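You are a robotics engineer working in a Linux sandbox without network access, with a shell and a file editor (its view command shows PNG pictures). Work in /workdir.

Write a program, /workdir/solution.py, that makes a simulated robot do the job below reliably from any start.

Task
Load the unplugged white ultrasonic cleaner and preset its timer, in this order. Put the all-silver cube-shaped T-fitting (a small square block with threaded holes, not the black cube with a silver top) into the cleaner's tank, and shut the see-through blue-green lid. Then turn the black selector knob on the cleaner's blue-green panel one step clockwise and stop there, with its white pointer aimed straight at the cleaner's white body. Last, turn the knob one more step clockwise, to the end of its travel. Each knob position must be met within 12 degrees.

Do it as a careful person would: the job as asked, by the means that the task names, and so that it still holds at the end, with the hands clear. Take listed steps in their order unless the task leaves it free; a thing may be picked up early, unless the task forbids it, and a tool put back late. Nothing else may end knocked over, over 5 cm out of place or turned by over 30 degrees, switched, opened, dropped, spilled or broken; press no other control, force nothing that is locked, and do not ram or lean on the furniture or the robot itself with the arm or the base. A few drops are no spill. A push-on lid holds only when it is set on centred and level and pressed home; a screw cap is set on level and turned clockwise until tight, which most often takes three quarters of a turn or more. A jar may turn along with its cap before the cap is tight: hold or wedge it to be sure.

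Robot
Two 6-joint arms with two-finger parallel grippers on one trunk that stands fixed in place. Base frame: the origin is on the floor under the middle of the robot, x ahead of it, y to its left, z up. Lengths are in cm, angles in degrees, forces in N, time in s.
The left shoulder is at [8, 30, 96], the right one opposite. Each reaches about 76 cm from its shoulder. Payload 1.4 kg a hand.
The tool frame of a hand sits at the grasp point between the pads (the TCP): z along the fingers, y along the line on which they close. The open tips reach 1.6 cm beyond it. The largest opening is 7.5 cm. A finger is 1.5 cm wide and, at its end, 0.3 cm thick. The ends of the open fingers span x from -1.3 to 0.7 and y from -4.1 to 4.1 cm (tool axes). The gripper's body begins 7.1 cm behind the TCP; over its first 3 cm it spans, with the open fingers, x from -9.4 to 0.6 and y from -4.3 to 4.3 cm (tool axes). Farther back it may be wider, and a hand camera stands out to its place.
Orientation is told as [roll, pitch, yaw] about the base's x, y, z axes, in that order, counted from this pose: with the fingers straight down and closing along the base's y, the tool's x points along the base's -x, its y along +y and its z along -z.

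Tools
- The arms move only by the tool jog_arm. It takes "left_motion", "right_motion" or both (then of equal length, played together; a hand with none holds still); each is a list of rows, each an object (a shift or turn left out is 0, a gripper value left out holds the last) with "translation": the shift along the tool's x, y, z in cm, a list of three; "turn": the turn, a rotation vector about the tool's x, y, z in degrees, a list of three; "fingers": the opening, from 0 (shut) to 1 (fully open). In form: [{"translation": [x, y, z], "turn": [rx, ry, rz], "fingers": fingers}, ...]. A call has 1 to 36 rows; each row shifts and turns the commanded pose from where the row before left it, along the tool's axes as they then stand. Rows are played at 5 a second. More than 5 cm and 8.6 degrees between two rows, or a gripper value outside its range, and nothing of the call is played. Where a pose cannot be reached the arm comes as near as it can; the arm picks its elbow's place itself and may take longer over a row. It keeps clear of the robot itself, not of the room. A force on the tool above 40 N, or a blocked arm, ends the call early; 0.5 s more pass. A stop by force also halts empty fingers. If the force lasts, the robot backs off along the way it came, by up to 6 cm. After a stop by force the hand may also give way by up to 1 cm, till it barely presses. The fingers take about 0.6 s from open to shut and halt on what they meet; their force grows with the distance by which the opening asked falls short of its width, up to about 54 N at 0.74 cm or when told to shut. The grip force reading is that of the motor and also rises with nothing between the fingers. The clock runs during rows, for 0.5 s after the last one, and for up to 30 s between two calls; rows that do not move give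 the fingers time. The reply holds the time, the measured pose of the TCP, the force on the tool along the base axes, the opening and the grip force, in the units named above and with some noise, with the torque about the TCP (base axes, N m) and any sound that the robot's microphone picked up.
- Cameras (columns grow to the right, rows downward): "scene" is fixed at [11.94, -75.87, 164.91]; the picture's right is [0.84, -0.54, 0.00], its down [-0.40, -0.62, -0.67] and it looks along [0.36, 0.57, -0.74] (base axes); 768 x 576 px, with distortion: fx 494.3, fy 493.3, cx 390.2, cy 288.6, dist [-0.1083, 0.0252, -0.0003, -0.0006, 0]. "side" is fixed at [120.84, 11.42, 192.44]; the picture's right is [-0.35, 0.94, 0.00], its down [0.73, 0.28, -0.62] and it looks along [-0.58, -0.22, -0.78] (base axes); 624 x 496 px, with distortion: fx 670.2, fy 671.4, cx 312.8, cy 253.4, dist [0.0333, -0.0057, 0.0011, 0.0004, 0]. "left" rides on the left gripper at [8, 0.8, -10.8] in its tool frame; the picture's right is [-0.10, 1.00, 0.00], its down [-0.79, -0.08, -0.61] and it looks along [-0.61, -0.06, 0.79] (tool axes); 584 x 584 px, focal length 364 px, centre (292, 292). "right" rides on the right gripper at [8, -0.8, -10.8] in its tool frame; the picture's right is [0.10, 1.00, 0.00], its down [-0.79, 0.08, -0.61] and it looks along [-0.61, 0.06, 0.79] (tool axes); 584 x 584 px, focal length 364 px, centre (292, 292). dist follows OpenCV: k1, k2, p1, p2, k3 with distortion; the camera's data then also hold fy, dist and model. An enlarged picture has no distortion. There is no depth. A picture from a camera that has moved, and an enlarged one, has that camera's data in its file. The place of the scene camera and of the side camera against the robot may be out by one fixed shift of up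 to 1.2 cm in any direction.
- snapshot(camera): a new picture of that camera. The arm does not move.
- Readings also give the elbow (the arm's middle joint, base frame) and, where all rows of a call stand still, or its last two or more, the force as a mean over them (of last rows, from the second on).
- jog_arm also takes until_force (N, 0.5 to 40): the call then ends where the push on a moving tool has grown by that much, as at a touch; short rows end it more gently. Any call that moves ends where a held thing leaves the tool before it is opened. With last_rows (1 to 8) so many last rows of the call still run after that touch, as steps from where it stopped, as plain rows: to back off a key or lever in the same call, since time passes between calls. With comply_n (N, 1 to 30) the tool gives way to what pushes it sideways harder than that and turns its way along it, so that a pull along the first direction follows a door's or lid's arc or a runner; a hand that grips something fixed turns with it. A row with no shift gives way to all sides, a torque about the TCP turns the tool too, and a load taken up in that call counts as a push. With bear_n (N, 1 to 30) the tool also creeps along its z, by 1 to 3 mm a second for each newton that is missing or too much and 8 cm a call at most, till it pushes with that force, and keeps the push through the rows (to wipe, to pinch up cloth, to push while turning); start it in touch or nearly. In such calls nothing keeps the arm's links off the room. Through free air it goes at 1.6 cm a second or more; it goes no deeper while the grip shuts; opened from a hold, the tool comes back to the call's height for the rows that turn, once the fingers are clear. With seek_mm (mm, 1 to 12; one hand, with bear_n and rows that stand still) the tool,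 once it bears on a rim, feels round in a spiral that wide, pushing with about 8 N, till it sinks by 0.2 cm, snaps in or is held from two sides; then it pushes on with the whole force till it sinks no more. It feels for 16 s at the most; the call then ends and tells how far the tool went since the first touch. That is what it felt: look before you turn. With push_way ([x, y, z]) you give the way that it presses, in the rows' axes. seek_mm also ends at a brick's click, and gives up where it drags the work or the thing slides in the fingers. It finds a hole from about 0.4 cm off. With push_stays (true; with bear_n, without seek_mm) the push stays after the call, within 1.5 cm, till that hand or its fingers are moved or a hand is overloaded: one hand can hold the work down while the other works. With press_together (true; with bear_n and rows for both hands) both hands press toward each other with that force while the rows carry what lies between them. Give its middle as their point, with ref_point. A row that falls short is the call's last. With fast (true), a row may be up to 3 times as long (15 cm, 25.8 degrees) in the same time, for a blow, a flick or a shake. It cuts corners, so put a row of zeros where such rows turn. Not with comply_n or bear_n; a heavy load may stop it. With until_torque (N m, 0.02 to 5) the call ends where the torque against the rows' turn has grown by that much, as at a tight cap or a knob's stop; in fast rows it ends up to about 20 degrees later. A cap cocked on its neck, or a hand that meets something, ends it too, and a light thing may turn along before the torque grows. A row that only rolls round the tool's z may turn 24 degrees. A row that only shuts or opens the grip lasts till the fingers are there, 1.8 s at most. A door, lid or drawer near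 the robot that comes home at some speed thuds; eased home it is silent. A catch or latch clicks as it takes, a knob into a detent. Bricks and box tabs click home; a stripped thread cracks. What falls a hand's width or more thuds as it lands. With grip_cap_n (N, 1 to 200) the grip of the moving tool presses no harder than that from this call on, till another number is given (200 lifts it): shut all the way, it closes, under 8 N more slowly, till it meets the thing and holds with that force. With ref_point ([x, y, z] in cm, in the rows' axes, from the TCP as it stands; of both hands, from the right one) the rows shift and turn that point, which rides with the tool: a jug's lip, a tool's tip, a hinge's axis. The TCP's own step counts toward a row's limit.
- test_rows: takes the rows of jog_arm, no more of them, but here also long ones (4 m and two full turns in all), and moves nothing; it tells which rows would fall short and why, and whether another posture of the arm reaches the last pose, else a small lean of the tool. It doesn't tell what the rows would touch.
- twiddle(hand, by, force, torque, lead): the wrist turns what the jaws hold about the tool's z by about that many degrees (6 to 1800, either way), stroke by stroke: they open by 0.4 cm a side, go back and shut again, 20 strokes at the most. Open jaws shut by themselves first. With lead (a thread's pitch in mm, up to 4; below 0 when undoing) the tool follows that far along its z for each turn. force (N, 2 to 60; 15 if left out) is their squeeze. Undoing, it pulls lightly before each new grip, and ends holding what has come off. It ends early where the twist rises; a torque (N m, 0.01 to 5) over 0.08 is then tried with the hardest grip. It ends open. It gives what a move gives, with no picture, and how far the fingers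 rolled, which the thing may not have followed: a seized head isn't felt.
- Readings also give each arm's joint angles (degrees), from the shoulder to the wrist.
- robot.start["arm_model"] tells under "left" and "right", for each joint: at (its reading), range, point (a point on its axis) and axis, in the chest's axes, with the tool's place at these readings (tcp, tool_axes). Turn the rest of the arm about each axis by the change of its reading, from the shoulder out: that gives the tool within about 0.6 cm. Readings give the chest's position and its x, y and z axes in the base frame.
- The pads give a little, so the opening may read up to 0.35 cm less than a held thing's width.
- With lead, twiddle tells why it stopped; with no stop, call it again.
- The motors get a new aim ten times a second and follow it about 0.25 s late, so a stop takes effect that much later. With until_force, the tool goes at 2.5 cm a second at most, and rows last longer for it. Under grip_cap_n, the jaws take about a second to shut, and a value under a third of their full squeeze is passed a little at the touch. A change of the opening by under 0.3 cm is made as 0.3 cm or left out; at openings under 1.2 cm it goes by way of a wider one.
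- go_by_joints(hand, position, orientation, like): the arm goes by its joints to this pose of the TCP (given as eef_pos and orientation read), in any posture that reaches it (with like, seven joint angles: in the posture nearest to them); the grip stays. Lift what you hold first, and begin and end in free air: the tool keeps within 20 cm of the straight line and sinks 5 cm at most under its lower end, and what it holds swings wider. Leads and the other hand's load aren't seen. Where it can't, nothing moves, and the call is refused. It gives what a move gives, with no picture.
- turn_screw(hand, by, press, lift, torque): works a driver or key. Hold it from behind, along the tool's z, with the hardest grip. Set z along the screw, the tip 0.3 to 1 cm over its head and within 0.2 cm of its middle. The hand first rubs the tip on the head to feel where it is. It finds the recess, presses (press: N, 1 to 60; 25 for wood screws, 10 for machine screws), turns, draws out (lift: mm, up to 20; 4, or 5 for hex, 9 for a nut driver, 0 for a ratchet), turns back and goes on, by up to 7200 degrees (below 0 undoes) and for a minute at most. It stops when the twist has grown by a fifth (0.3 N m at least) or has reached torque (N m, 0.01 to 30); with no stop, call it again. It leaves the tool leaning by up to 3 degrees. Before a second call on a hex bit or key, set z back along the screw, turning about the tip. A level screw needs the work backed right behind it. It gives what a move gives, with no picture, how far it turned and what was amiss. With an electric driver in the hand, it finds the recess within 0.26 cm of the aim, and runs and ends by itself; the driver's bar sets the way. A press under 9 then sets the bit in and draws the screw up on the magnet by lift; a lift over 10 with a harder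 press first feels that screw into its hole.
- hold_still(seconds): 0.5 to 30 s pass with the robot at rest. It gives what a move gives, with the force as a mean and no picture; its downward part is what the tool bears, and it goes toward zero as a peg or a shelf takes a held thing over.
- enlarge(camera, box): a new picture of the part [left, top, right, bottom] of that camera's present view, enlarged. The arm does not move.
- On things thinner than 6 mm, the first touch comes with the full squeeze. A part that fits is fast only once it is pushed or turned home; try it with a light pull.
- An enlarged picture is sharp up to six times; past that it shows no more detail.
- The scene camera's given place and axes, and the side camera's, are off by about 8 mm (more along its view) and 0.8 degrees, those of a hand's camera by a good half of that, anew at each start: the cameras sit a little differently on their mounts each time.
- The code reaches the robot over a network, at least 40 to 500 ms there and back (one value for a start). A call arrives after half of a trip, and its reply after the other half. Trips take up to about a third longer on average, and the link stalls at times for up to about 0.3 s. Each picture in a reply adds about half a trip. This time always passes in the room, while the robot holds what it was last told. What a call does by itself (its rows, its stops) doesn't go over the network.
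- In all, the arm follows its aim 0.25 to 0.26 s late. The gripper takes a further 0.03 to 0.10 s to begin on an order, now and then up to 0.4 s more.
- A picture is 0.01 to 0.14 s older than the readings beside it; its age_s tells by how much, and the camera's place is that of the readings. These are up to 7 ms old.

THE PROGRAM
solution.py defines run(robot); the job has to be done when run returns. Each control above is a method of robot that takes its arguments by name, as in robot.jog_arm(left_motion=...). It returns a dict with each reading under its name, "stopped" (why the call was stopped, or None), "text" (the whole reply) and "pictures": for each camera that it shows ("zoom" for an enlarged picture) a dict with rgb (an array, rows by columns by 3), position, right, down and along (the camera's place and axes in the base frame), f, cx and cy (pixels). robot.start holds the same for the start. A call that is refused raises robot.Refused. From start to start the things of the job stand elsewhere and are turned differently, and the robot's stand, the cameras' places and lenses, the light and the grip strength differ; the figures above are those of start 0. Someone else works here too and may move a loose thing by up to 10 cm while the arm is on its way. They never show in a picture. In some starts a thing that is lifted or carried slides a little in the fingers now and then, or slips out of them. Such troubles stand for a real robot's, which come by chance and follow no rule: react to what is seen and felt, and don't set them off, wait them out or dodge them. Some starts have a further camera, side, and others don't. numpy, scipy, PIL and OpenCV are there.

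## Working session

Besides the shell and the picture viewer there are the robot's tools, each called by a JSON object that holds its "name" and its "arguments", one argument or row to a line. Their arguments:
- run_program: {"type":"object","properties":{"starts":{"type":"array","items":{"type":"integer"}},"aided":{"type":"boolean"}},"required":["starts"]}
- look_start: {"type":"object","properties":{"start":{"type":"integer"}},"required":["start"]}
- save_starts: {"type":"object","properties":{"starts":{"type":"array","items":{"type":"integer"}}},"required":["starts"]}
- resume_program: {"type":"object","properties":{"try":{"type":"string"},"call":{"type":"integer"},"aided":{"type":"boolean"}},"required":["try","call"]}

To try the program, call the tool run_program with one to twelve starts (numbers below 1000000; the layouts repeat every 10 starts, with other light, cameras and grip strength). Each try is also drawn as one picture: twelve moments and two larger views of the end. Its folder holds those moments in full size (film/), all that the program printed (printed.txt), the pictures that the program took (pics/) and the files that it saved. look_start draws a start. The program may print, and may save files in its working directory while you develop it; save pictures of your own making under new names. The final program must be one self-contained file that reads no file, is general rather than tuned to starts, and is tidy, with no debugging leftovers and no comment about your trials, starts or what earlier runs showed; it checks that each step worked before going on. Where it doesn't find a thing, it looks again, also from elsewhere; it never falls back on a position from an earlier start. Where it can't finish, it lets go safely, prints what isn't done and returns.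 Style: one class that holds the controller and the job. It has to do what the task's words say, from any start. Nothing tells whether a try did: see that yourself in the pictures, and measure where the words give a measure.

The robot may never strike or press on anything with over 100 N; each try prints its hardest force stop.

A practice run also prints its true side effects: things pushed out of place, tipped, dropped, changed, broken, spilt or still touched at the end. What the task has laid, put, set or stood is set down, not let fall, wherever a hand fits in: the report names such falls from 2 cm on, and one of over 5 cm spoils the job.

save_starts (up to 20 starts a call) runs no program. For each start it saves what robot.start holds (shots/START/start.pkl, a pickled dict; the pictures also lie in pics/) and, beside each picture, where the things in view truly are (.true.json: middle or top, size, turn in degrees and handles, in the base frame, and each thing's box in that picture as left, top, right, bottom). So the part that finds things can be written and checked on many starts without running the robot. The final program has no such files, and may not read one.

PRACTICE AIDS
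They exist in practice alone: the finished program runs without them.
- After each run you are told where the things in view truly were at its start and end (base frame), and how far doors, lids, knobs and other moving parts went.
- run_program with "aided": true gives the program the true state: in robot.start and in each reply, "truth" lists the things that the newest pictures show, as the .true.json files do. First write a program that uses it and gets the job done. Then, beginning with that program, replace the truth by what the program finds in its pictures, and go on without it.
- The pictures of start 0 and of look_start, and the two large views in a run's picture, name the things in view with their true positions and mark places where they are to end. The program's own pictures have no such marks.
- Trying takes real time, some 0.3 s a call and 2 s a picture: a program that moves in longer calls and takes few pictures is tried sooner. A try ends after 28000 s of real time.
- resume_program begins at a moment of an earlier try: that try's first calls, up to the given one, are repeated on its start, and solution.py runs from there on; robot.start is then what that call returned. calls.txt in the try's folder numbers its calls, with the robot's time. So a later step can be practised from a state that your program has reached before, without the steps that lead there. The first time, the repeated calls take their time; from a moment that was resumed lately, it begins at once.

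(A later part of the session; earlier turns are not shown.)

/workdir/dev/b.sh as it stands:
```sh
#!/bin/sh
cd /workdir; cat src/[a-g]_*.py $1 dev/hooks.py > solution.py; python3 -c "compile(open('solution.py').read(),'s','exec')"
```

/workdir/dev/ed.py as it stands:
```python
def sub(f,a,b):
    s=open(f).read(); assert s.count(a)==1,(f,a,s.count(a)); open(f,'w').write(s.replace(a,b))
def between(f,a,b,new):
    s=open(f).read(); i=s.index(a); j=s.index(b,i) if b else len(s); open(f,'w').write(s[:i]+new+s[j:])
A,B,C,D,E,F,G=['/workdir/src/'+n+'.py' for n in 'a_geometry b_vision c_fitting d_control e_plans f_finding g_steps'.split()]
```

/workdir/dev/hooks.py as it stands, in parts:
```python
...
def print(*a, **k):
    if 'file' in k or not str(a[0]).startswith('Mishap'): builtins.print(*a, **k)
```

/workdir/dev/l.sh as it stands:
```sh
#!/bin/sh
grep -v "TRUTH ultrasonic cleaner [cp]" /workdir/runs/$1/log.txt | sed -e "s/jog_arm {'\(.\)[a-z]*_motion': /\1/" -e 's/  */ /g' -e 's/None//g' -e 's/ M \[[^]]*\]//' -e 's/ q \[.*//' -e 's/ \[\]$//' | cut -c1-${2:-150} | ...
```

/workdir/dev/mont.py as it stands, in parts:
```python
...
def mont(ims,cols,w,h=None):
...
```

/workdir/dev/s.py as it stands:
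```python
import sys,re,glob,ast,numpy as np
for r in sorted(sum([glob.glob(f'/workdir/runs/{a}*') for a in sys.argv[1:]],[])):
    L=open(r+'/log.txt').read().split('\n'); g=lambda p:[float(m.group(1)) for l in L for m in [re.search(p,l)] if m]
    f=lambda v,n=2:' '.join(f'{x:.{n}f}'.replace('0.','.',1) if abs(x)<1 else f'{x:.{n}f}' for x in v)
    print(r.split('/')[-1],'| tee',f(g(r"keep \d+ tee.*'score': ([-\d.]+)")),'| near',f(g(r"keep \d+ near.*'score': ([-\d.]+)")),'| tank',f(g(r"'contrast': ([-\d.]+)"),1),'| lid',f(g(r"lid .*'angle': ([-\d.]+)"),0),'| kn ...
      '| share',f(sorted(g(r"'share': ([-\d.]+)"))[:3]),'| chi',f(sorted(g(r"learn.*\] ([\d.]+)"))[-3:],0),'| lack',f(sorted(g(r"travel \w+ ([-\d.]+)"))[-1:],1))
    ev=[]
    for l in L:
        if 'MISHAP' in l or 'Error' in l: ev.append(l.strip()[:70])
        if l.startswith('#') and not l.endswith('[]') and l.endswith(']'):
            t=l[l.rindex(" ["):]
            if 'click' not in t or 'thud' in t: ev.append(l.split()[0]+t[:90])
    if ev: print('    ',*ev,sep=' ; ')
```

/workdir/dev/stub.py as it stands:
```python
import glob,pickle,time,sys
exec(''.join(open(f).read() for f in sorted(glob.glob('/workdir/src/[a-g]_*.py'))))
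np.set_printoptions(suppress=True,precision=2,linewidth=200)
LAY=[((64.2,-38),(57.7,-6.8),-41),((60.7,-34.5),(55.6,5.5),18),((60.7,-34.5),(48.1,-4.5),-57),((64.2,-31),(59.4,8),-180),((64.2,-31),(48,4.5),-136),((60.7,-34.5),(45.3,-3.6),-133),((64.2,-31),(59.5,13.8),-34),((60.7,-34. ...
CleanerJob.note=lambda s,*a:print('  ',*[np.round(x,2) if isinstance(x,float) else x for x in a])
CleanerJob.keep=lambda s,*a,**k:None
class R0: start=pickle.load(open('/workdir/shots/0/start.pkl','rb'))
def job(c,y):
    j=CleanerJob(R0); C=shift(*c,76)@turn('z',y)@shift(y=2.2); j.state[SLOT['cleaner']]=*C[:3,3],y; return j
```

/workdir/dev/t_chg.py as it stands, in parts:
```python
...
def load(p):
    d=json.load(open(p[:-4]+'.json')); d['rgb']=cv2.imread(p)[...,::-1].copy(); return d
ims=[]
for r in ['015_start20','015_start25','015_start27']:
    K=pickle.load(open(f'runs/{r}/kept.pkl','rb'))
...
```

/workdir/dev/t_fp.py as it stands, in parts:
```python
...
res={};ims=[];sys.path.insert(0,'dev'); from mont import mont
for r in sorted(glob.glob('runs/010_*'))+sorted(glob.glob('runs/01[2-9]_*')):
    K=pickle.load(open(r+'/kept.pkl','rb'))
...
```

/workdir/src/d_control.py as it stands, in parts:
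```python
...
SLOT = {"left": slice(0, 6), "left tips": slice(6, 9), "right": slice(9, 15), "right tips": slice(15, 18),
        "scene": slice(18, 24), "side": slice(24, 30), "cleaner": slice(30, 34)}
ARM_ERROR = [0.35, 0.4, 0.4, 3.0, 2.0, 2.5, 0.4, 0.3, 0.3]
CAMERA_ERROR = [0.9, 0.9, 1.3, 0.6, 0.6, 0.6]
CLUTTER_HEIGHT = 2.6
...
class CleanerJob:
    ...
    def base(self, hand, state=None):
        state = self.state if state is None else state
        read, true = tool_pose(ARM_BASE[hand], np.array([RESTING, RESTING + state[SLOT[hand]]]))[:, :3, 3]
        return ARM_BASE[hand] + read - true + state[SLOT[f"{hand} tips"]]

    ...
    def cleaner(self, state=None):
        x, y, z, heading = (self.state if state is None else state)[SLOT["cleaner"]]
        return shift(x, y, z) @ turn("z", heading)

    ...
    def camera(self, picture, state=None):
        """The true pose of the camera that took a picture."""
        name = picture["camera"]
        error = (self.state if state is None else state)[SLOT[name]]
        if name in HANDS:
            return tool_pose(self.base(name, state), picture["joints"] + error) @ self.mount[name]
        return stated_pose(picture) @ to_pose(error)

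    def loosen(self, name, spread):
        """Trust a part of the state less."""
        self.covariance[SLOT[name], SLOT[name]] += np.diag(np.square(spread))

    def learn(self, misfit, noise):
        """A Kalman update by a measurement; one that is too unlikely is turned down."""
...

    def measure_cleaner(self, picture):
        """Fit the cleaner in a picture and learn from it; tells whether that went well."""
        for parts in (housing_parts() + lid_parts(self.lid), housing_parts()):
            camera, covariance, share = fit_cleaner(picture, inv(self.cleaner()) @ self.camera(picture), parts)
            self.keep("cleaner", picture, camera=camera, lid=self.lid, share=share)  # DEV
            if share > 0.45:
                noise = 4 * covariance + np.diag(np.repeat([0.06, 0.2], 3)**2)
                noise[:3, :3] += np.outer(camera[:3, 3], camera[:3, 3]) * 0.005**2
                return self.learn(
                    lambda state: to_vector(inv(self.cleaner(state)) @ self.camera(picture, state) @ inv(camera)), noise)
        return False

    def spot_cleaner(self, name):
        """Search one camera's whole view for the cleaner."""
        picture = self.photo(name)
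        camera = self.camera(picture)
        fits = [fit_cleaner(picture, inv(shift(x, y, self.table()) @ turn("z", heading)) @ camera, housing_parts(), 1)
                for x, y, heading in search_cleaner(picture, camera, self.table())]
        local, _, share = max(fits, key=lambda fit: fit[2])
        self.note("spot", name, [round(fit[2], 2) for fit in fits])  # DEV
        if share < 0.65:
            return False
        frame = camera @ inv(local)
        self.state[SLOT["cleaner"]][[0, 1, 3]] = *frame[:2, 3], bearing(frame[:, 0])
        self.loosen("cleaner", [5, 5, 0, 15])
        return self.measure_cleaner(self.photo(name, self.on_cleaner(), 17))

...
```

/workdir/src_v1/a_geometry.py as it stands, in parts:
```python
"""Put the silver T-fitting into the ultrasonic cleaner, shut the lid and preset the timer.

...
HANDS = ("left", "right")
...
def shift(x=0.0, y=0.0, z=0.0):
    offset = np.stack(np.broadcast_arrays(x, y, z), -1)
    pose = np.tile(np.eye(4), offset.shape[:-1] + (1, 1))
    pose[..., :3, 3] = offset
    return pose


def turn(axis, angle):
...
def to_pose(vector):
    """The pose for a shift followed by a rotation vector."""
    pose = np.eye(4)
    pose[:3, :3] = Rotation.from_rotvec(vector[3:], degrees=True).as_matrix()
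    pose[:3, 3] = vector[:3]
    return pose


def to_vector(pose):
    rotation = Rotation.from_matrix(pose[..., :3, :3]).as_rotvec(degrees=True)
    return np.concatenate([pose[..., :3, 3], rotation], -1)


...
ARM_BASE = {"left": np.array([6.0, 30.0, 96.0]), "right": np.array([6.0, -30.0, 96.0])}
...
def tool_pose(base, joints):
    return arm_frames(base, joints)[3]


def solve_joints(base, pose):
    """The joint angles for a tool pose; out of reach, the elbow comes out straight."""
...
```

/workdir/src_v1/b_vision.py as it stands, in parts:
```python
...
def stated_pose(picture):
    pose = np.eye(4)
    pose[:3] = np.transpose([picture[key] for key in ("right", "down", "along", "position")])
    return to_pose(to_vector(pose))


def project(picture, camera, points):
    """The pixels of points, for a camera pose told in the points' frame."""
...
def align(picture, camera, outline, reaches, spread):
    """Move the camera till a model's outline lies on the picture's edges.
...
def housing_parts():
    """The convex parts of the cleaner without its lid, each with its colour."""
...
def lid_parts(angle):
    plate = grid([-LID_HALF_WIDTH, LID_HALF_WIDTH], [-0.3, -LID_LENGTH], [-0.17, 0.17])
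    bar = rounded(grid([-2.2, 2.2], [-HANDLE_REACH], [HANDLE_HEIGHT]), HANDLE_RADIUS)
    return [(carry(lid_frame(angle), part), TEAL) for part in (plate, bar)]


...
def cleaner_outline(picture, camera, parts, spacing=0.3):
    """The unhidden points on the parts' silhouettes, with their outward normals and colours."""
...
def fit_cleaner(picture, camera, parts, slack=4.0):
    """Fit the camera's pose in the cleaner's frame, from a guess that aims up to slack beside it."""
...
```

```bash
cd /workdir; python3 dev/s.py 017 | cut -c1-300
```

```text
017_start100 | tee .94 .48 .43 | near .79 .69 | tank 1.7 | lid 0 | knob -50 -0 -0 50 | share .65 .67 .68 | chi 5 6 12 | lack .1
     ; #63 ['heard: thud']
017_start101 | tee .93 .63 .49 | near .79 .68 | tank 1.9 | lid 0 | knob -50 -25 1 1 27 50 | share .65 .65 .66 | chi 8 8 9 | lack .1
017_start102 | tee .94 .62 .55 | near .80 .68 | tank 2.0 | lid 0 | knob -49 -0 -1 50 | share .58 .61 .75 | chi 27 38 61 | lack .3
     ; #63 ['heard: thud']
017_start103 | tee .94 .54 .49 .89 .48 .47 | near .74 .72 .90 .89 | tank 1.8 | lid 0 | knob -50 -34 -17 -1 -1 17 33 50 | share .59 .60 .61 | chi 9 9 14 | lack .2
     ; #94 ['heard: thud']
017_start104 | tee .94 .59 .43 | near .77 .66 | tank 1.8 | lid 1 | knob -50 0 -2 49 | share .64 .64 .72 | chi 8 14 15 | lack .3
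017_start105 | tee .91 .46 .56 | near .79 .71 | tank 1.9 | lid 0 | knob -50 -2 -1 50 | share .54 .62 .63 | chi 16 49 56 | lack .2
017_start106 | tee .91 .61 .52 .92 .48 .49 .91 .79 .89 | near .28 .90 .85 .83 .70 | tank 1.8 | lid 0 | knob -50 -1 -0 50 | share .54 .64 .68 | chi 16 18 26 | lack .3
     ; MISHAP the fitting is no longer where it lay
017_start107 | tee .87 .55 .54 | near .85 .76 | tank 2.0 | lid 0 | knob -50 -0 -1 50 | share .63 .66 .72 | chi 11 12 21 | lack .3
017_start108 | tee .93 .48 .44 .90 .44 .41 | near .79 .73 .88 .70 | tank 2.0 | lid 0 | knob -50 -1 -1 50 | share .59 .71 .73 | chi 6 11 13 | lack .3
017_start109 | tee .94 .55 .49 .93 .60 .48 | near .29 .89 .85 | tank 2.0 | lid 0 | knob -50 -1 -1 50 | share .48 .62 .65 | chi 5 6 6 | lack .2
     ; MISHAP the fitting is no longer where it lay ; #70 ['heard: thud']
```

```bash
cd /workdir; for s in 102 105; do echo == $s; grep -e " learn" -e "keep.* cleaner" -e mount runs/017_start$s/log.txt | sed -e "s/'camera.*'lid'//" -e 's/  */ /g' | paste -sd' ' | sed 's/keep/\nkeep/g' | cut -c1-200; done; grep "keep.* tee" runs/017_start106/log.txt | tail -3; cat dev/err2.py | head -30
```

```text
== 102
 mount left [ 7.86 1.19 -10.33 -28.15 -31.55 91.44] 0.87  mount left [ 7.86 1.19 -10.33 -28.16 -31.52 91.47] 0.9  mount right [ 7.66 -0.46 -9.9 -30.76 -27.91 81.29] 0.83  mount right [ 7.6 -0.45 -9.7 
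keep 0 cleaner scene {'lid': 105.0, 'share': 0.84}  learn [-0.12 0.14 -1.08 -0.2 -0.11 -0.1 ] 0.39  
keep 1 cleaner right {'lid': 105.0, 'share': 0.79}  learn [-1.24 -0.26 0.18 0.27 0.98 -2.09] 1.53  
keep 2 cleaner right {'lid': 105.0, 'share': 0.83}  learn [ 0.15 0.08 0.15 0.23 -0.45 -0.09] 1.83  
keep 3 cleaner right {'lid': 105.0, 'share': 0.83}  learn [ 0.15 -0.07 0.11 0.02 0.17 -0.3 ] 3.6  
keep 10 cleaner right {'lid': 105.0, 'share': 0.81}  learn [-0.27 -0.06 -0.02 -0.36 1.34 1.99] 7.92  
keep 11 cleaner right {'lid': 105.0, 'share': 0.79}  learn [-0.05 -0.06 -0.01 0.75 -0.11 -0.44] 3.34  
keep 13 cleaner left {'lid': 105.0, 'share': 0.85}  learn [-3.27 1.21 -1.79 0.98 6.76 -1.81] 8.5  
keep 14 cleaner left {'lid': 105.0, 'share': 0.91}  learn [ 0.72 0.57 0.78 0.54 -1.18 0.45] 60.74  
keep 15 cleaner left {'lid': 105.0, 'share': 0.9}  learn [ 0.69 0.37 0.76 0.47 -1.15 0.39] 37.61  
keep 16 cleaner left {'lid': 105.0, 'share': 0.82}  learn [ 0.52 -0.01 -0.28 0.06 0.14 0.46] 2.9  
keep 17 cleaner left {'lid': 0, 'share': 0.78}  learn [0.11 0.13 0.09 0.63 0.11 0.17] 2.6  
keep 19 cleaner left {'lid': 0, 'share': 0.78}  learn [ 0.36 -0.13 0.3 0.43 -0.33 -0.28] 5.82  
keep 21 cleaner right {'lid': 0, 'share': 0.61}  learn [ 0.35 -0.41 0.03 -1.57 -0.63 -3.1 ] 17.01  
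keep 22 cleaner right {'lid': 0, 'share': 0.76}  learn [-0.22 -0.06 0.22 1.67 0.85 0.61] 8.17  
keep 24 cleaner right {'lid': 0, 'share': 0.77}  learn [-0.06 0.23 0.26 1.46 0.64 0.02] 4.5  
keep 26 cleaner right {'lid': 0, 'share': 0.58}  learn [ 0.4 -0.23 -0.37 -2.3 -0.14 -2.45] 27.12  
keep 27 cleaner right {'lid': 0, 'share': 0.75}  learn [-0.21 0.07 0.16 1.75 1.09 0.22] 7.78
== 105
 mount left [ 7.41 0.59 -10.1 -28.95 -31.37 91.99] 0.94  mount left [ 7.41 0.59 -10.1 -28.89 -31.36 91.94] 0.89  mount right [ 8.11 -1.1 -11.32 -29.7 -27.56 81.54] 0.89  mount right [ 8.13 -1.08 -11.3
keep 0 cleaner scene {'lid': 105.0, 'share': 0.76}  learn [-0.05 -0.02 -1.33 0.22 0.2 -0.17] 0.94  
keep 1 cleaner right {'lid': 105.0, 'share': 0.8}  learn [-0.65 -0.87 0.52 -0.98 2.81 -1.95] 1.79  
keep 2 cleaner right {'lid': 105.0, 'share': 0.79}  learn [-0.03 0.12 0.04 0.32 0.24 -0.17] 0.66  
keep 3 cleaner right {'lid': 105.0, 'share': 0.85}  learn [-0.1 -0.04 -0.05 0.23 -0. 0.05] 1.17  
keep 10 cleaner right {'lid': 105.0, 'share': 0.77}  learn [ 0.09 0.03 -0.03 0.09 -0.28 0.02] 0.37  
keep 11 cleaner right {'lid': 105.0, 'share': 0.68}  learn [-0. -0.28 0.05 -0.22 -0.12 0.13] 2.23  
keep 13 cleaner right {'lid': 105.0, 'share': 0.82}  learn [-0.13 0.18 -0.31 -0.14 -0.4 -0.75] 5.21  
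keep 14 cleaner right {'lid': 0, 'share': 0.72}  learn [ 0. 0.12 -0.06 -0.12 -0.16 -0. ] 0.77  
keep 16 cleaner right {'lid': 0, 'share': 0.74}  learn [ 0.07 -0.3 0.12 0.48 -0.21 0.34] 4.92  
keep 18 cleaner left {'lid': 0, 'share': 0.62}  learn [ 0.99 2.73 1.34 7.09 -0.47 3.49] 13.45  
keep 19 cleaner left {'lid': 0, 'share': 0.67}  learn [ 0.21 -0.42 -0.23 -2.02 -1.09 0.06] 11.75  
keep 20 cleaner left {'lid': 0, 'share': 0.74}  learn [ 0.22 -0.4 -0.04 -1.76 -0.67 -0.46] 16.42  
keep 21 cleaner left {'lid': 0, 'share': 0.63}  learn [ 0.08 -0.32 -0.46 -3.6 -1. -0.05] 55.51  
keep 22 cleaner scene {'lid': 0, 'share': 0.74}  learn [ 0.01 0.16 -0.12 0.82 0.32 0.41] 5.25  
keep 23 cleaner left {'lid': 0, 'share': 0.74}  learn [ 0.44 -0.18 0.19 -0.07 -0.79 -0.4 ] 3.14  
keep 25 cleaner left {'lid': 0, 'share': 0.76}  learn [ 0.11 0.07 0.19 0.21 -0.46 -0.34] 0.94  
keep 27 cleaner left {'lid': 0, 'share': 0.54}  learn [ 0.18 -0.21 -0.35 -3.31 -1.19 -0.23] 49.29  
keep 28 cleaner scene {'lid': 0, 'share': 0.73}  learn [-0.06 0.01 -0.09 0.55 0.22 0.14] 2.48  
keep 29 cleaner left {'lid': 0, 'share': 0.74}  learn [ 0.11 -0.1 -0.02 -0.24 -0.64 -0.01] 0.58
   keep 19 tee left {'score': 0.9100000262260437, 'rating': 1.06, 'at': [47.1, -8.8, 76.02], 'face': 0, 'yaw': 35.0}
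   keep 20 tee left {'score': 0.7900000214576721, 'rating': 0.65, 'at': [43.9, -9.7, 76.02], 'face': 1, 'yaw': 55.0}
   keep 21 tee left {'score': 0.8899999856948853, 'rating': 1.04, 'at': [47.1, -8.8, 76.02], 'face': 0, 'yaw': 35.0}
import sys; sys.path.insert(0,'dev')
from fitc import *
np.set_printoptions(suppress=True,linewidth=160)
G=pickle.load(open('dev/G.pkl','rb')); K=list(G); p,V=pickle.load(open('dev/V.pkl','rb')); O={v['run']:v['o'] for v in V if 'o' in v}; runs=list(O)
def res(x,sag,raw=False):
    out=[]
    for i,k in enumerate(K):
        q=np.array([g[0] for g in G[k]]); dp=np.array([g[1] for g in G[k]]); dr=np.array([g[2] for g in G[k]])
        c=x[36+4*runs.index(k[0]):][:4]; p0,R0=fk(k[1],q)
        a=np.sin(np.radians(np.stack([q[:,1],q[:,1]+q[:,2]-KINK,q[:,1:4].sum(1)],-1)))
        dq=np.tile(x[6*i:6*i+6],(len(q),1)); s=x[48:52]*sag
        t4=a[:,2]; t3=a[:,1]+.3*t4; t2=a[:,0]+.6*t3; t5=np.cos(np.radians(q[:,1:4].sum(1)))*np.sin(np.radians(q[:,4]))
        dq[:,1]+=s[0]*t2; dq[:,2]+=s[1]*t3; dq[:,3]+=s[2]*t4; dq[:,4]+=s[3]*t5
        p1,R1=fk(k[1],q+dq); m=x[52+6*i:][:6]; p1=p1+R1@m[:3]; R1=R1@Rot.from_rotvec(m[3:],degrees=True).as_matrix()
        Rc=rot('z',c[3]); pm=(p0+dp-O[k[0]])@Rc.T+O[k[0]]+c[:3]; Rm=Rc@Rot.from_rotvec(dr,degrees=True).as_matrix()@R0
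        out.append(np.c_[pm-p1,Rot.from_matrix(Rm@R1.transpose(0,2,1)).as_rotvec(degrees=True)])
    if raw: return out
    return np.r_[(np.vstack(out)/[.1,.1,.1,.2,.2,.2]).ravel(),x[:36]/2,x[36:48]/np.tile([.05,.05,.05,.3],3),x[48:52]/2,x[52:]/np.tile([.1,.1,.1,.3,.3,.3],6)]
for sag in (0,1):
    x=least_squares(res,np.zeros(88),args=(sag,),loss='soft_l1').x
    print(x[:36].reshape(6,6).round(2),x[36:48].round(2),x[48:52].round(2)); print(x[52:].reshape(6,6).round(2)); r=np.vstack(res(x,sag,1)); print('rms',r.std(0).round(3),'med',np.median(abs(r),0).round(3),'max',abs(r).max(0).round(2))
```

```bash
cd /workdir; cat > dev/t_refit.py <<'EOF'
exec(open('dev/stub.py').read())
sys.path.insert(0,'dev'); from mont import mont
ims=[]
for r,I in (('017_start102',(13,14,21)),('017_start105',(18,19,21))):
    K=pickle.load(open(f'runs/{r}/kept.pkl','rb'))
    for i in I:
        k=K[i]; p=k['picture']; parts=housing_parts()+lid_parts(k['lid']); c=k['camera']
        c2,cov,sh=fit_cleaner(p,c,parts); print(r,i,k['share'].round(2),sh.round(2),to_vector(c2@inv(c)),np.sqrt(np.diag(4*cov)),p['joints'])
        im=p['rgb'][...,::-1].copy()
        for u in project(p,c,cleaner_outline(p,c,parts)[0]): cv2.circle(im,(int(u[0]),int(u[1])),1,(0,0,255),-1)
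        ims.append(im)
cv2.imwrite('dev/m0.png',mont(ims,3,500,500))
EOF
python3 dev/t_refit.py
```

```text
017_start102 13 0.85 0.85 [-0.    0.    0.   -0.    0.01 -0.  ] [0.06 0.05 0.05 0.28 0.48 0.25] [-39.8  42.9  35.4  83.   -0.7 -58.7]
017_start102 14 0.91 0.91 [-0.    0.   -0.    0.   -0.01 -0.01] [0.05 0.06 0.05 0.37 0.32 0.34] [-37.9  35.2  55.3  71.5   5.3  43.3]
017_start102 21 0.61 0.62 [-0.   -0.    0.    0.01  0.01  0.03] [0.16 0.12 0.03 0.31 0.42 0.95] [ 28.9  11.8 129.9  -8.8  21.6  16.2]
017_start105 18 0.62 0.61 [-0.    0.    0.    0.02 -0.02  0.01] [0.1  0.06 0.12 0.39 0.63 0.43] [-44.7  37.7  44.9  79.5   4.1 -42. ]
017_start105 19 0.67 0.67 [ 0.01  0.    0.01  0.03 -0.04 -0.02] [0.1  0.11 0.09 0.45 0.64 0.35] [-37.   28.9  60.5  67.7  -3.5  46.6]
017_start105 21 0.63 0.61 [-0.04  0.08 -0.01  0.12 -0.01  0.11] [0.17 0.24 0.03 0.34 0.25 0.98] [-41.4  13.1 128.7 -14.6  17.1  19.3]
```

View /workdir/dev/m0.png

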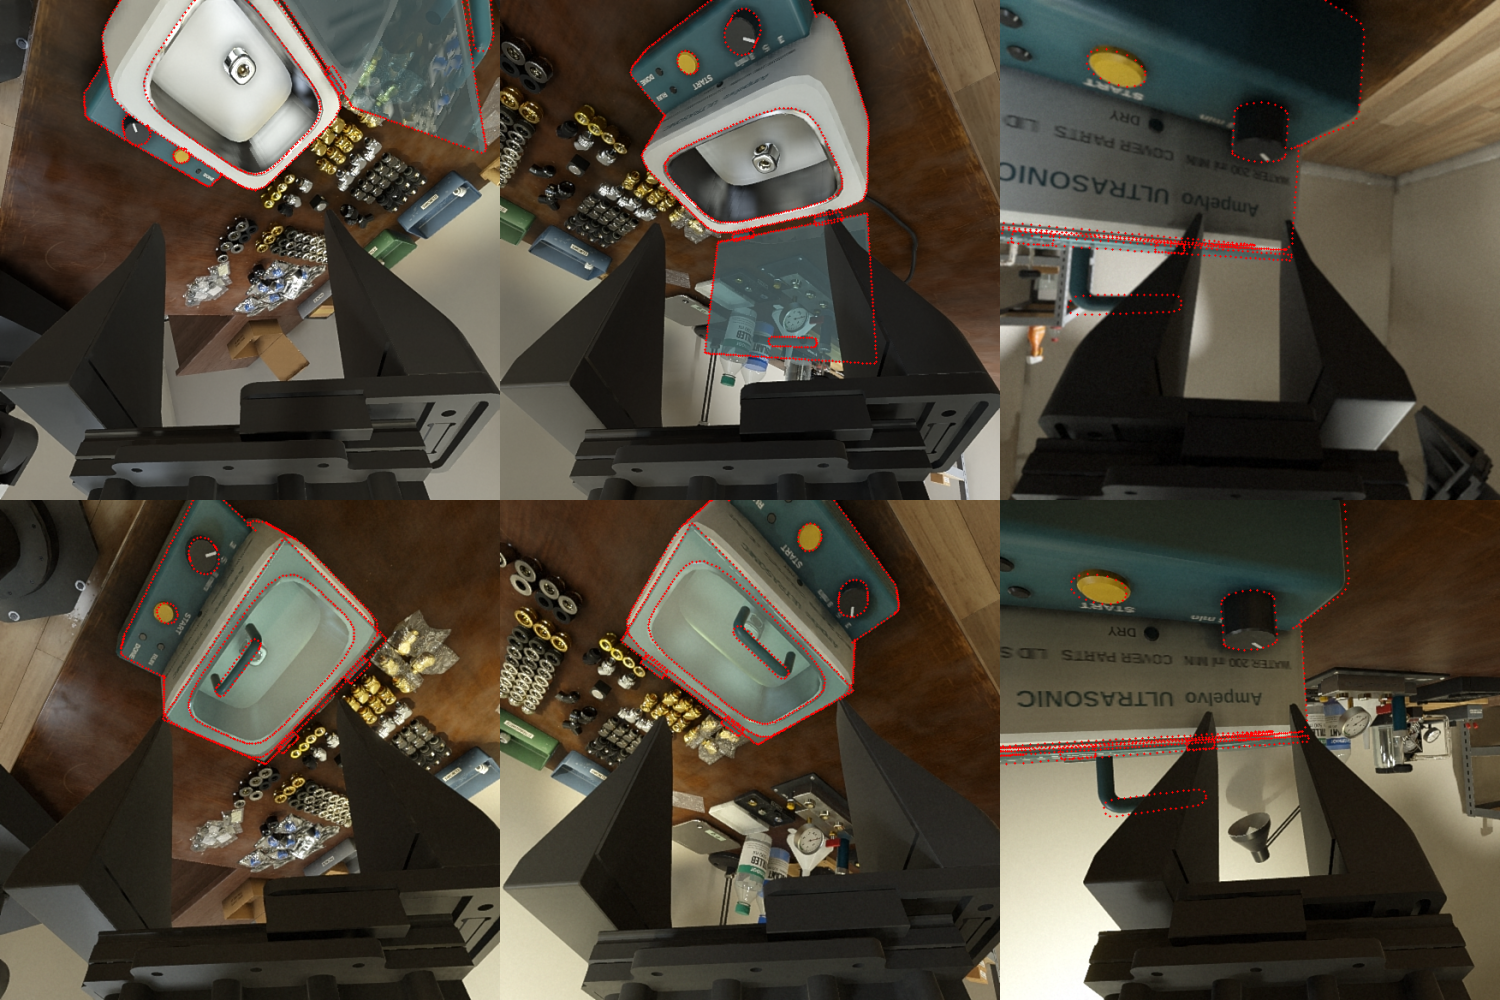

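```bash
cd /workdir; cat > dev/meas.py <<'EOF'
exec(open('dev/stub.py').read())
import os,re
M=[]
for r in sorted(glob.glob('runs/01[2-9]_*')+glob.glob('runs/02*')):
    if not os.path.exists(f'{r}/kept.pkl') or r.endswith(('015_start20','016_start25')): continue
    K=pickle.load(open(f'{r}/kept.pkl','rb')); j=job((0,0),0)
    for i,k in enumerate(K):
        if k['kind']!='cleaner' or k['share']<.45: continue
        p=k['picture']; h=p['camera']; j.state=k['state']; t=k['truth']['ultrasonic cleaner']
        parts=housing_parts()+lid_parts(k['lid'])
        _,cov,_=align(p,k['camera'],lambda pose: cleaner_outline(p,pose,parts),(2,),np.repeat([.5,1.5],3))
        m=dict(run=r[5:],i=i,name=h,camera=k['camera'],cov=cov,share=k['share'],truth=shift(*t['centre'][:2],t['centre'][2]-5.4)@turn('z',t['yaw'])@shift(y=2.2),state=k['state'],nxt=K[i+1]['kind'] if i+1<len(K) else '')
        if h in HANDS: m.update(joints=p['joints'],mount=inv(tool_pose(j.base(h),p['joints']+j.state[SLOT[h]]))@k['pose'])
        else: m['stated']=stated_pose(p)
        M.append(m)
pickle.dump(M,open('dev/meas.pkl','wb')); print(len(M))
EOF
python3 dev/meas.py; cat > dev/m2.py <<'EOF'
exec(open('dev/stub.py').read())
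M=pickle.load(open('dev/meas.pkl','rb'))
for run,h in (('017_start105','left'),('017_start102','left'),('017_start102','right'),('017_start106','left')):
    print(run,h)
    for m in M:
        if m['run']==run and m['name']==h:
            T=m['truth']@m['camera']@inv(m['mount']); T0=tool_pose(ARM_BASE[h],m['joints'])
            print(m['i'],m['joints'].round(),'dq',(solve_joints(ARM_BASE[h],T)-m['joints']).round(1),'dp',(T-T0)[:3,3].round(1))
EOF
python3 dev/m2.py | sed 's/  */ /g'
```

```text
522
017_start105 left
18 [-45. 38. 45. 80. 4. -42.] dq [ 1.4 17.3 -31.1 20.6 -0.7 -4.9] dp [ 1.2 0.5 -0.3]
19 [-37. 29. 60. 68. -4. 47.] dq [ 0.5 4. -5.5 5.7 0.1 -4.3] dp [ 0. 0.8 -0.8]
20 [-41. 28. 63. 65. 1. 5.] dq [ 0.9 2.6 -2.9 3.9 -0. -4.3] dp [ 0.3 1.1 -0.8]
21 [-41. 13. 129. -15. 17. 19.] dq [ 0.6 2.3 0.8 -2.3 0.2 -4.8] dp [ 0.4 0.8 -1.5]
23 [-20. 44. 56. 78. -10. 78.] dq [ 0.1 6.3 -10.9 8.8 0.6 -3.4] dp [-0.1 0.3 -0.2]
25 [-20. 44. 56. 78. -10. 78.] dq [ 0.1 6.5 -11. 9. 0.5 -3.4] dp [-0.1 0.4 -0.2]
27 [-42. 13. 128. -13. 19. 21.] dq [ 0.9 2.2 1. -2.5 0.2 -4.8] dp [ 0.4 1.1 -1.5]
29 [-20. 44. 55. 78. -10. 78.] dq [ 0. 6.2 -10.7 8.7 0.6 -3.5] dp [-0.1 0.3 -0.1]
017_start102 left
13 [-40. 43. 35. 83. -1. -59.] dq [ -0.9 -9.9 15.5 -11.9 -1.6 3.4] dp [-1. -0.9 1.1]
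14 [-38. 35. 55. 72. 5. 43.] dq [-1.2 -6.3 9.5 -7.9 -1.6 3.3] dp [-1.1 -1.2 0.7]
15 [-37. 26. 72. 58. 2. -3.] dq [-1. -5.2 6.9 -6.5 -1.6 3.2] dp [-1.1 -1.1 0.7]
16 [ -6. 26. 79. 37. -47. -24.] dq [ 1.5 -5.6 7. -5.2 -3.3 0.4] dp [-1.3 0.7 1.6]
17 [-38. 24. 73. 57. 2. -2.] dq [-0.3 -5.1 6.7 -6.3 -2.6 2.6] dp [-0.9 -0.8 0.8]
19 [-58. 51. 44. 79. 12. -50.] dq [-0.9 -6.3 11. -8.8 -2.7 3.6] dp [-1.5 -0.8 -0.2]
017_start102 right
1 [ 24. 31. 55. 76. 5. -41.] dq [-0.1 -0.6 0.9 0.1 -0.2 2.8] dp [-0.3 -0.5 -0. ]
2 [36. 32. 54. 77. -4. 40.] dq [-0.3 -0.7 1.1 0. 0.3 2.9] dp [-0.1 -0.4 -0. ]
3 [31. 28. 61. 72. -0. -1.] dq [ 0.1 -0.8 1.4 -0.3 -0. 2.9] dp [-0.2 -0.3 -0.1]
10 [31. 40. 67. 43. 1. -1.] dq [ 0.7 -1.4 2.5 -1.2 -2.3 1.1] dp [-0.4 -0.4 -0.1]
11 [ 47. 40. 62. 65. -13. 72.] dq [-0.2 0.6 -1.2 1.4 0.1 2.8] dp [ 0.2 -0.1 0.1]
21 [ 29. 12. 130. -9. 22. 16.] dq [-1.4 0.5 1.2 -1.6 3.4 5.3] dp [ 0.1 -0.4 -0.4]
22 [ 53. 41. 59. 82. -10. 70.] dq [-0.1 3.6 -5.6 4. -0.1 2.8] dp [ 0.5 0.3 -0.2]
24 [ 53. 41. 60. 81. -10. 70.] dq [-0.2 3.5 -5.4 4. -0. 2.9] dp [ 0.4 0.3 -0.2]
26 [ 29. 12. 130. -8. 23. 18.] dq [-0.9 -0.3 2.3 -2.8 2.3 5.1] dp [-0.1 -0.4 -0.3]
27 [ 53. 41. 60. 82. -10. 69.] dq [-0.1 3.7 -5.9 4.2 0. 2.8] dp [ 0.5 0.4 -0.1]
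017_start106 left
16 [-14. 32. 58. 64. -4. -47.] dq [ 0.5 4.3 -6.6 6.6 0.8 -0.1] dp [-0.2 0.7 -0.7]
17 [-29. 40. 47. 72. 24. 54.] dq [ 0.6 5.6 -8.7 7.6 1.3 -0.6] dp [ 0. 1. -0.8]
18 [-16. 41. 40. 74. -0. 1.] dq [ 0.2 6.3 -10.7 8.6 0.7 -0.4] dp [-0.4 0.6 -0.7]
25 [-14. 56. 35. 60. -9. -18.] dq [ 0.4 11.3 -21.1 15. 0.6 -0.6] dp [-0.7 0.8 -1.1]
26 [-24. 48. 51. 63. 2. -80.] dq [ 1.3 11.2 -20.8 15.8 0.2 -1.4] dp [ 0.3 1.2 -0.6]
28 [ 12. 35. 52. 60. -40. -31.] dq [-0.1 5.2 -8.2 7.4 0.4 0.1] dp [-0.1 -0. -0.9]
29 [-16. 40. 42. 72. 0. 1.] dq [ 0.4 5.2 -8.2 7.4 0.4 -0.7] dp [-0.4 0.7 -0.8]
31 [-38. 50. 46. 79. 9. -89.] dq [ 1.8 3.8 -6.3 6.4 0.1 -1.8] dp [ 0.4 1.7 -0.4]
```

```bash
cd /workdir; cat > dev/m3.py <<'EOF'
exec(open('dev/stub.py').read())
for r in sorted(glob.glob('runs/017*')):
    K=pickle.load(open(f'{r}/kept.pkl','rb'))
    for h in HANDS:
        P=[(i,inv(tool_pose(ARM_BASE[h],k['picture']['joints']))@stated_pose(k['picture']),k['picture']['age_s']) for i,k in enumerate(K) if k['picture']['camera']==h and k['picture']['f']<400]
        if not P: continue
        med=to_pose(np.median([to_vector(p[1]) for p in P],0))
        print(r[-3:],h,*[f"{i}:{norm(to_vector(inv(med)@p)[3:]):.1f}" for i,p,a in P], 'age',np.mean([p[2] for p in P]).round(2))
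EOF
python3 dev/m3.py; grep -B5 "keep 13 cleaner" runs/017_start102/log.txt | cut -c1-220;  grep -B5 "keep 18 cleaner" runs/017_start105/log.txt | cut -c1-220
```

```text
100 left 13:0.1 14:0.1 15:0.1 16:0.1 19:0.2 age 0.09
100 right 1:0.1 2:0.0 3:0.1 10:0.1 11:0.1 21:0.1 22:0.1 24:0.1 26:0.0 27:0.1 age 0.08
101 right 1:0.1 2:0.1 3:0.0 10:0.2 11:0.2 13:0.0 16:0.1 18:0.1 19:0.0 21:0.1 22:0.1 24:0.1 26:0.1 27:0.1 29:0.1 30:0.1 age 0.04
102 left 13:0.3 14:0.1 15:0.1 16:0.0 19:0.1 age 0.04
102 right 1:0.1 2:0.1 3:0.1 10:0.1 11:0.0 21:0.1 22:0.1 24:0.1 26:0.1 27:0.1 age 0.04
103 left 11:0.1 12:0.0 13:0.1 20:0.1 21:0.0 23:0.3 26:0.1 28:0.0 29:0.1 31:0.1 32:0.1 34:0.1 35:0.1 37:0.1 39:0.1 40:0.1 42:0.1 43:0.1 45:0.1 46:0.1 age 0.03
103 right 1:0.0 2:0.0 3:0.1 7:0.1 age 0.03
104 left 18:0.2 19:0.1 20:0.1 21:0.0 22:0.1 24:0.1 26:0.1 27:0.1 age 0.03
104 right 1:0.1 2:0.0 3:0.1 10:0.1 11:0.1 13:0.1 16:0.1 age 0.03
105 left 18:0.1 19:0.1 20:0.1 21:0.0 23:0.1 25:0.1 27:0.1 29:0.0 age 0.1
105 right 1:0.1 2:0.1 3:0.0 10:0.1 11:0.1 13:0.0 16:0.1 age 0.09
106 left 16:0.0 17:0.1 18:0.1 25:0.3 26:0.1 28:0.1 31:0.1 age 0.04
106 right 1:0.1 2:0.1 3:0.1 7:0.1 33:0.1 34:0.1 36:0.1 38:0.0 39:0.1 age 0.04
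107 left 18:0.1 19:0.1 20:0.1 21:0.1 22:0.0 24:0.1 26:0.1 27:0.2 age 0.03
107 right 1:0.1 2:0.0 3:0.1 10:0.1 11:0.1 13:0.0 16:0.1 age 0.04
108 left 11:0.1 12:0.1 13:0.1 20:0.1 21:0.1 23:0.1 26:0.1 age 0.09
108 right 1:0.1 2:0.1 3:0.1 7:0.1 28:0.1 29:0.1 31:0.1 33:0.2 34:0.2 age 0.1
109 left 23:0.1 24:0.1 25:0.0 26:0.1 27:0.1 29:0.0 31:0.1 32:0.1 age 0.03
109 right 1:0.1 2:0.0 3:0.0 15:0.1 16:0.1 18:0.1 21:0.1 age 0.03
   aim left 8.09 30.8 [-60.  10.  15.] 30.0
   travel left -2.56 1 0.0 0.0 0.0 0.0 0.0 0.0
#47 jog_arm {'left_motion': 16} 66.9 [45.42, 1.84, 102.65] F [-6.3, 5.1, -2.4] M [0.0, 0.07, 0.0] gap 7.5 0.1 None []
     lag left [-0.    0.25  1.23 -0.73  0.06 -0.33] step [0. 0. 0. 0. 0. 0.] q [-39.8   43.15  36.63  82.27  -0.64 -59.03]
#48 snapshot {'camera': 'left'}
   keep 13 cleaner left {'lid': 105.0, 'share': 0.85}
   aim left 10.37 31.39 [-45.  10.  15.] 30.0
   travel left -7.37 1 0.0 0.0 0.0 0.0 0.0 0.0
#64 jog_arm {'left_motion': 16} 104.8 [41.49, 0.66, 102.39] F [-5.6, 7.1, -4.7] M [-0.09, 0.04, -0.03] gap 7.49 0.1 None []
     lag left [-0.29  0.57 -0.26  0.22  0.56 -0.5 ] step [0. 0. 0. 0. 0. 0.] q [-44.99  38.27  44.64  79.72   4.66 -42.5 ]
#65 snapshot {'camera': 'left'}
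   keep 18 cleaner left {'lid': 0, 'share': 0.62}
```

```bash
cd /workdir; cat > dev/m4.py <<'EOF'
exec(open('dev/stub.py').read())
M=pickle.load(open('dev/meas.pkl','rb'))
for r,I in (('017_start102',(13,14,15,10,21,26)),('017_start105',(18,19,20,21,27))):
    K=pickle.load(open(f'runs/{r}/kept.pkl','rb')); j=job((0,0),0); j.state=K[-1]['state']
    for i in I:
        k=K[i]; p=k['picture']; parts=housing_parts()+lid_parts(k['lid']); c=k['camera']
        j.mount[p['camera']]=[m for m in M if m['run']==r and m['i']==i][0]['mount']
        g=inv(j.cleaner())@j.camera(p)
        c2,cov,sh=fit_cleaner(p,g,parts); print(r[-3:],i,k['share'].round(2),sh.round(2),'old',to_vector(c@inv(g)),'new',to_vector(c2@inv(g)))
EOF
python3 dev/m4.py
```

```text
102 13 0.85 0.84 old [ 0.65  0.21  0.9   1.03 -1.63  0.52] new [ 0.64  0.21  0.9   1.04 -1.63  0.52]
102 14 0.91 0.91 old [ 0.04 -0.3   0.1   0.68 -0.08  0.13] new [ 0.04 -0.3   0.1   0.69 -0.08  0.13]
102 15 0.9 0.9 old [ 0.13 -0.11  0.17  0.67 -0.11  0.26] new [ 0.12 -0.11  0.17  0.66 -0.11  0.25]
102 10 0.81 0.73 old [-0.17 -0.3  -0.06  0.23 -0.95 -1.86] new [-0.07 -0.48  0.05 -0.62  0.06 -0.15]
102 21 0.61 0.62 old [-0.56  0.1  -0.1   0.84  1.03  2.89] new [-0.56  0.1  -0.1   0.84  1.03  2.9 ]
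102 26 0.58 0.59 old [-0.44  0.09  0.14  1.55  0.32  2.44] new [-0.44  0.09  0.14  1.55  0.33  2.47]
105 18 0.62 0.6 old [ 0.25 -0.61 -0.27 -2.58 -0.5  -0.13] new [ 0.25 -0.61 -0.27 -2.58 -0.5  -0.13]
105 19 0.67 0.67 old [ 0.23 -0.07 -0.08  0.21  0.29 -0.26] new [ 0.24 -0.06 -0.07  0.23  0.26 -0.26]
105 20 0.74 0.74 old [ 0.07  0.07 -0.05  0.78  0.2   0.08] new [ 0.07  0.07 -0.05  0.78  0.21  0.08]
105 21 0.63 0.63 old [ 0.02  0.15  0.3   3.08  1.28 -0.04] new [ 0.02  0.15  0.3   3.08  1.27 -0.04]
105 27 0.54 0.64 old [-0.21  0.11  0.28  3.13  1.19  0.29] new [ 0.   -0.49 -0.02 -0.06  0.75 -0.17]
```

```bash
cd /workdir; python3 - <<'EOF'
exec(open('dev/ed.py').read())
between(D,'    def measure_cleaner','    def spot_cleaner','''    def measure_cleaner(self, picture):
        """Fit the cleaner in a picture and learn from it; tells whether that went well."""
        for parts in (housing_parts() + lid_parts(self.lid), housing_parts()):
            camera, covariance, share = fit_cleaner(picture, inv(self.cleaner()) @ self.camera(picture), parts)
            self.keep("cleaner", picture, camera=camera, lid=self.lid, share=share)  # DEV
            if share > 0.45:
                break
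        else:
            return False

        def misfit(state):
            return to_vector(inv(self.cleaner(state)) @ self.camera(picture, state) @ inv(camera))

        noise = 4 * covariance + np.diag(np.repeat([0.06, 0.2], 3)**2)
        noise[:3, :3] += np.outer(camera[:3, 3], camera[:3, 3]) * 0.005**2
        if picture["camera"] in HANDS:
            if self.learn(misfit, noise):
                return True
            self.loosen(picture["camera"], POSTURE_ERROR)
        return self.learn(misfit, noise)

''')
sub(D,'CAMERA_ERROR = [','POSTURE_ERROR = [0.2, 0.2, 0.2, 0.8, 0.4, 0.4]  # how much the joint offsets may differ between postures\nCAMERA_ERROR = [')
EOF
dev/b.sh; dev/l.sh 017_start102 200 | sed -n '/plan_lid/,/keep.* lid/p' | tail -22; dev/l.sh 017_start104 200 | sed -n '/plan_lid/,/keep.* lid/p' | tail -14
```

```text
 keep 16 cleaner left {'lid': 105.0, 'share': 0.82}
 learn [ 0.52 -0.01 -0.28 0.06 0.14 0.46] 2.9
#56 l2} 79.0 [52.85, 12.98, 100.43] F [3.7, 1.9, 2.1] gap 2.43 0.0 
 settle 0.55 [ 0.51 0.28 0.47 -0.33 0.62 -0.52] [0. 0. 0. 0. 0. 0.]
#57 l3} 80.1 [53.43, 12.31, 99.53] F [-0.4, 1.2, 0.7] gap 2.43 0.0 
 settle 0.2 [ 0.19 0.03 0.16 -0.05 0.23 -0.19] [-0.15 0.55 0.02 -0.21 0.48 0.17]
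#58 l2} 81.1 [53.57, 11.88, 99.16] F [-0.5, 1.1, 1.7] gap 2.43 0.0 
 settle 0 [ 0.06 -0.04 0.1 0.09 0.08 0.14] [-0.23 0.69 0.1 -0.27 0.62 0.22]
#59 l4} 82.5 [54.63, 9.08, 96.85] F [-4.9, 1.2, -0.2] gap 2.43 0.1 
#60 l19} 86.9 [43.7, 1.34, 89.05] F [-0.7, -1.1, 2.7] gap 2.43 0.4 
 TRUTH cleaner lid [[50.1, -3.2, 88.9], , , 13.6]
#61 l8} 89.1 [43.39, 0.85, 87.15] F [-0.4, 1.9, 3.3] gap 2.43 0.0 
 TRUTH cleaner lid [[49.9, -3.3, 87.7], , , 3.5]
#62 l4} 90.5 [43.5, 0.79, 87.11] F [-2.6, 1.2, 3.7] gap 2.42 0.0 
#63 l15} 94.0 [40.36, 2.14, 87.27] F [1.9, -1.4, -0.4] gap 2.42 0.0  ['heard: thud']
 TRUTH cleaner lid [[49.9, -3.3, 87.3], , , -0.0]
#64 l5} 95.6 [39.62, 2.87, 90.21] F [1.4, 0.3, -3.6] gap 2.43 0.1 
 aim left 9.97 48.36 [ 0. 30. 0.] 30.0
#65 l14} 99.0 [41.59, 3.47, 99.62] F [1.8, -1.0, -0.1] gap 2.43 0.2 
 keep 17 cleaner left {'lid': 0, 'share': 0.78}
 learn [0.11 0.13 0.09 0.63 0.11 0.17] 2.6
 keep 18 lid left {'angle': 0.0, 'strength': 0.56}
#55 r20} 88.9 [41.72, 0.36, 90.02] F [-0.1, 0.7, 2.7] gap 2.4 0.0 
 TRUTH cleaner lid [[49.7, 2.7, 89.1], , , 15.4]
#56 r8} 91.3 [41.47, 0.85, 87.52] F [-0.9, -3.7, 2.8] gap 2.4 0.2 
 TRUTH cleaner lid [[49.5, 2.9, 87.7], , , 3.6]
#57 r3} 92.7 [41.47, 0.82, 87.46] F [-1.0, -1.7, 2.5] gap 2.4 0.0 
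 TRUTH cleaner lid [[49.5, 2.9, 87.7], , , 3.2]
#58 r15} 96.4 [37.64, 0.87, 86.89] F [1.7, 1.8, -2.1] gap 2.4 0.0 
 TRUTH cleaner lid [[49.5, 2.9, 87.3], , , -0.0]
#59 r5} 98.2 [37.51, 0.65, 90.64] F [3.1, 2.9, -3.6] gap 2.4 0.1 
 aim right 10.54 38.66 [ 0. 20. 0.] 30.0
#60 r13} 101.6 [43.04, -2.81, 101.1] F [-2.1, -0.6, -1.0] gap 2.4 0.0 
 keep 14 cleaner right {'lid': 0, 'share': 0.72}
 learn [ 0.02 0.06 0.01 -0.02 -0.37 0.15] 0.91
 keep 15 lid right {'angle': 1.0, 'strength': 0.48}
```

```bash
cd /workdir; for r in runs/01[0-7]*; do [ -f $r/pics/000_side.png ] || echo "no side $r"; done; grep -h "spot " runs/01[2-7]*/log.txt | awk '{print $2}' | sort | uniq -c; grep -l "spot side" runs/01[2-7]*/log.txt; cat dev/exp5.py dev/exp4.py | head -40; python3 - <<'EOF'
import json,glob,numpy as np
for r in sorted(glob.glob('/workdir/runs/01[37]*')):
    d=json.load(open(r+'/pics/000_scene.json')); print(r[-3:],np.round(d['position']),np.round(d['along'],1),round(d['f']),end=' | ')
EOF
```

```text
no side runs/014_start20
no side runs/014_start23
no side runs/014_start24
no side runs/014_start25
no side runs/014_start27
no side runs/014_start28
     36 scene

def run(robot):
    j=CleanerJob(robot); j.prepare(); rng=np.random.default_rng(0)
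    for h in HANDS:
        Q=rng.uniform([-70,-20,34,-20,-50,-100],[70,65,130,85,50,100],(200000,6)); T=tool_pose(h,Q); Cm=T@j.mount[h]
        v=(inv(Cm)@[*j.on_cleaner(),1])[:,:3]; d=norm(v,axis=1)
        Q=Q[(v@[0,-.3,.95]/d>.988)&(d<48)&(d>24)&(T[:,2,3]>92)]; Q=Q[j.clearance(h,Q,7.5,105)>5]
        ch=[0]
        for _ in range(11): ch.append(norm((Q[:,None]-Q[ch])*[1,1,1,1,1,.5],axis=2).min(1).argmax())
        for q in Q[ch]:
            j.travel(h,q); p=j.photo(h); cam,cov,sh=fit_cleaner(p,inv(j.cleaner())@j.camera(p),housing_parts()+lid_parts(105),6)
            cam,cov,sh=fit_cleaner(p,cam,housing_parts()+lid_parts(105),.4); j.keep('cleaner',p,camera=cam,lid=105,share=sh,cov=cov,lag=j.aim[h]-j.read_joints(h))
        j.park(h)

def _T(s): return np.array(s.robot.T['tee fitting']['centre'])
def find_fitting(s,hands):
    if s.fitting is None or 1:
        for c in s.fixed_cameras: s.keep('whole',s.photo(c)); s.keep('tee',s.photo(c,_T(s),10))
    s.fitting=shift(*_T(s)[:2],s.table())@turn('z',s.robot.T['tee fitting']['yaw'])
    h=max(HANDS,key=lambda h:s.plan_pick(h,np.zeros(2)).score+(h in hands)*.3)
    s.take_up(h); s.set_gap(h,7.5)
    s.aim_camera(h,_T(s),22,0,steep=True); s.keep('whole',s.photo(h)); s.keep('tee',s.photo(h,_T(s),7))
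    s.fitting=shift(*_T(s)[:2],s.table())@turn('z',s.robot.T['tee fitting']['yaw'])
    return h,np.array([0,3.*(h=='right')])
def recheck_fitting(s,h):
    s.keep('near',s.photo(h,s.fitting[:3,3]+[0,0,1],4))
    if norm(_T(s)[:2]-s.fitting[:2,3])>.7: raise RuntimeError('moved')
    return 0,0
def plan_table(s,h,o):
    R,A=attitudes([-45],[s.lean[0]],[s.lean[1]]); return Plan(0,h,shift(48,-12,s.table()+np.array([5,.1]))@pinches(R,2.4)[0])
def check_tank(s,h):
    t=s.fitting[:3,3]+[0,0,6]; s.aim_camera(h,t,24,0,steep=True)
    for c in [h,*s.fixed_cameras]: s.keep('tank',s.photo(c,t,9))
for f in (find_fitting,recheck_fitting,plan_table,check_tank): setattr(CleanerJob,f.__name__,f)
t10 [ 74. -75. 162.] [-0.2  0.7 -0.7] 588 | t11 [ 22. -57. 170.] [ 0.3  0.6 -0.8] 614 | t12 [ 47. -91. 148.] [-0.   0.8 -0.6] 634 | t13 [110.  13. 154.] [-0.7 -0.2 -0.7] 699 | t15 [ 72.  48. 153.] [-0.4 -0.7 -0.7] 702 | t17 [  6. -92. 193.] [ 0.3  0.6 -0.8] 700 | t18 [ 21.  41. 163.] [ 0.4 -0.4 -0.8] 582 | t19 [ 28. -69. 171.] [ 0.2  0.6 -0.8] 699 | 100 [  9.  34. 169.] [ 0.4 -0.5 -0.7] 702 | 101 [ 87. -37. 168.] [-0.5  0.3 -0.8] 526 | 102 [  5. -86. 198.] [ 0.3  0.5 -0.8] 662 | 103 [ 20.  35. 166.] [ 0.4 -0.5 -0.8] 702 | 104 [ 81.  35. 161.] [-0.4 -0.5 -0.8] 702 | 105 [ 91.  22. 162.] [-0.6 -0.4 -0.7] 702 | 106 [ 79. -52. 160.] [-0.3  0.6 -0.8] 507 | 107 [ 87.  42. 148.] [-0.5 -0.6 -0.6] 702 | 108 [ 18.  36. 164.] [ 0.5 -0.4 -0.8] 702 | 109 [ 26. -67. 172.] [ 0.2  0.6 -0.8] 702 | 
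```

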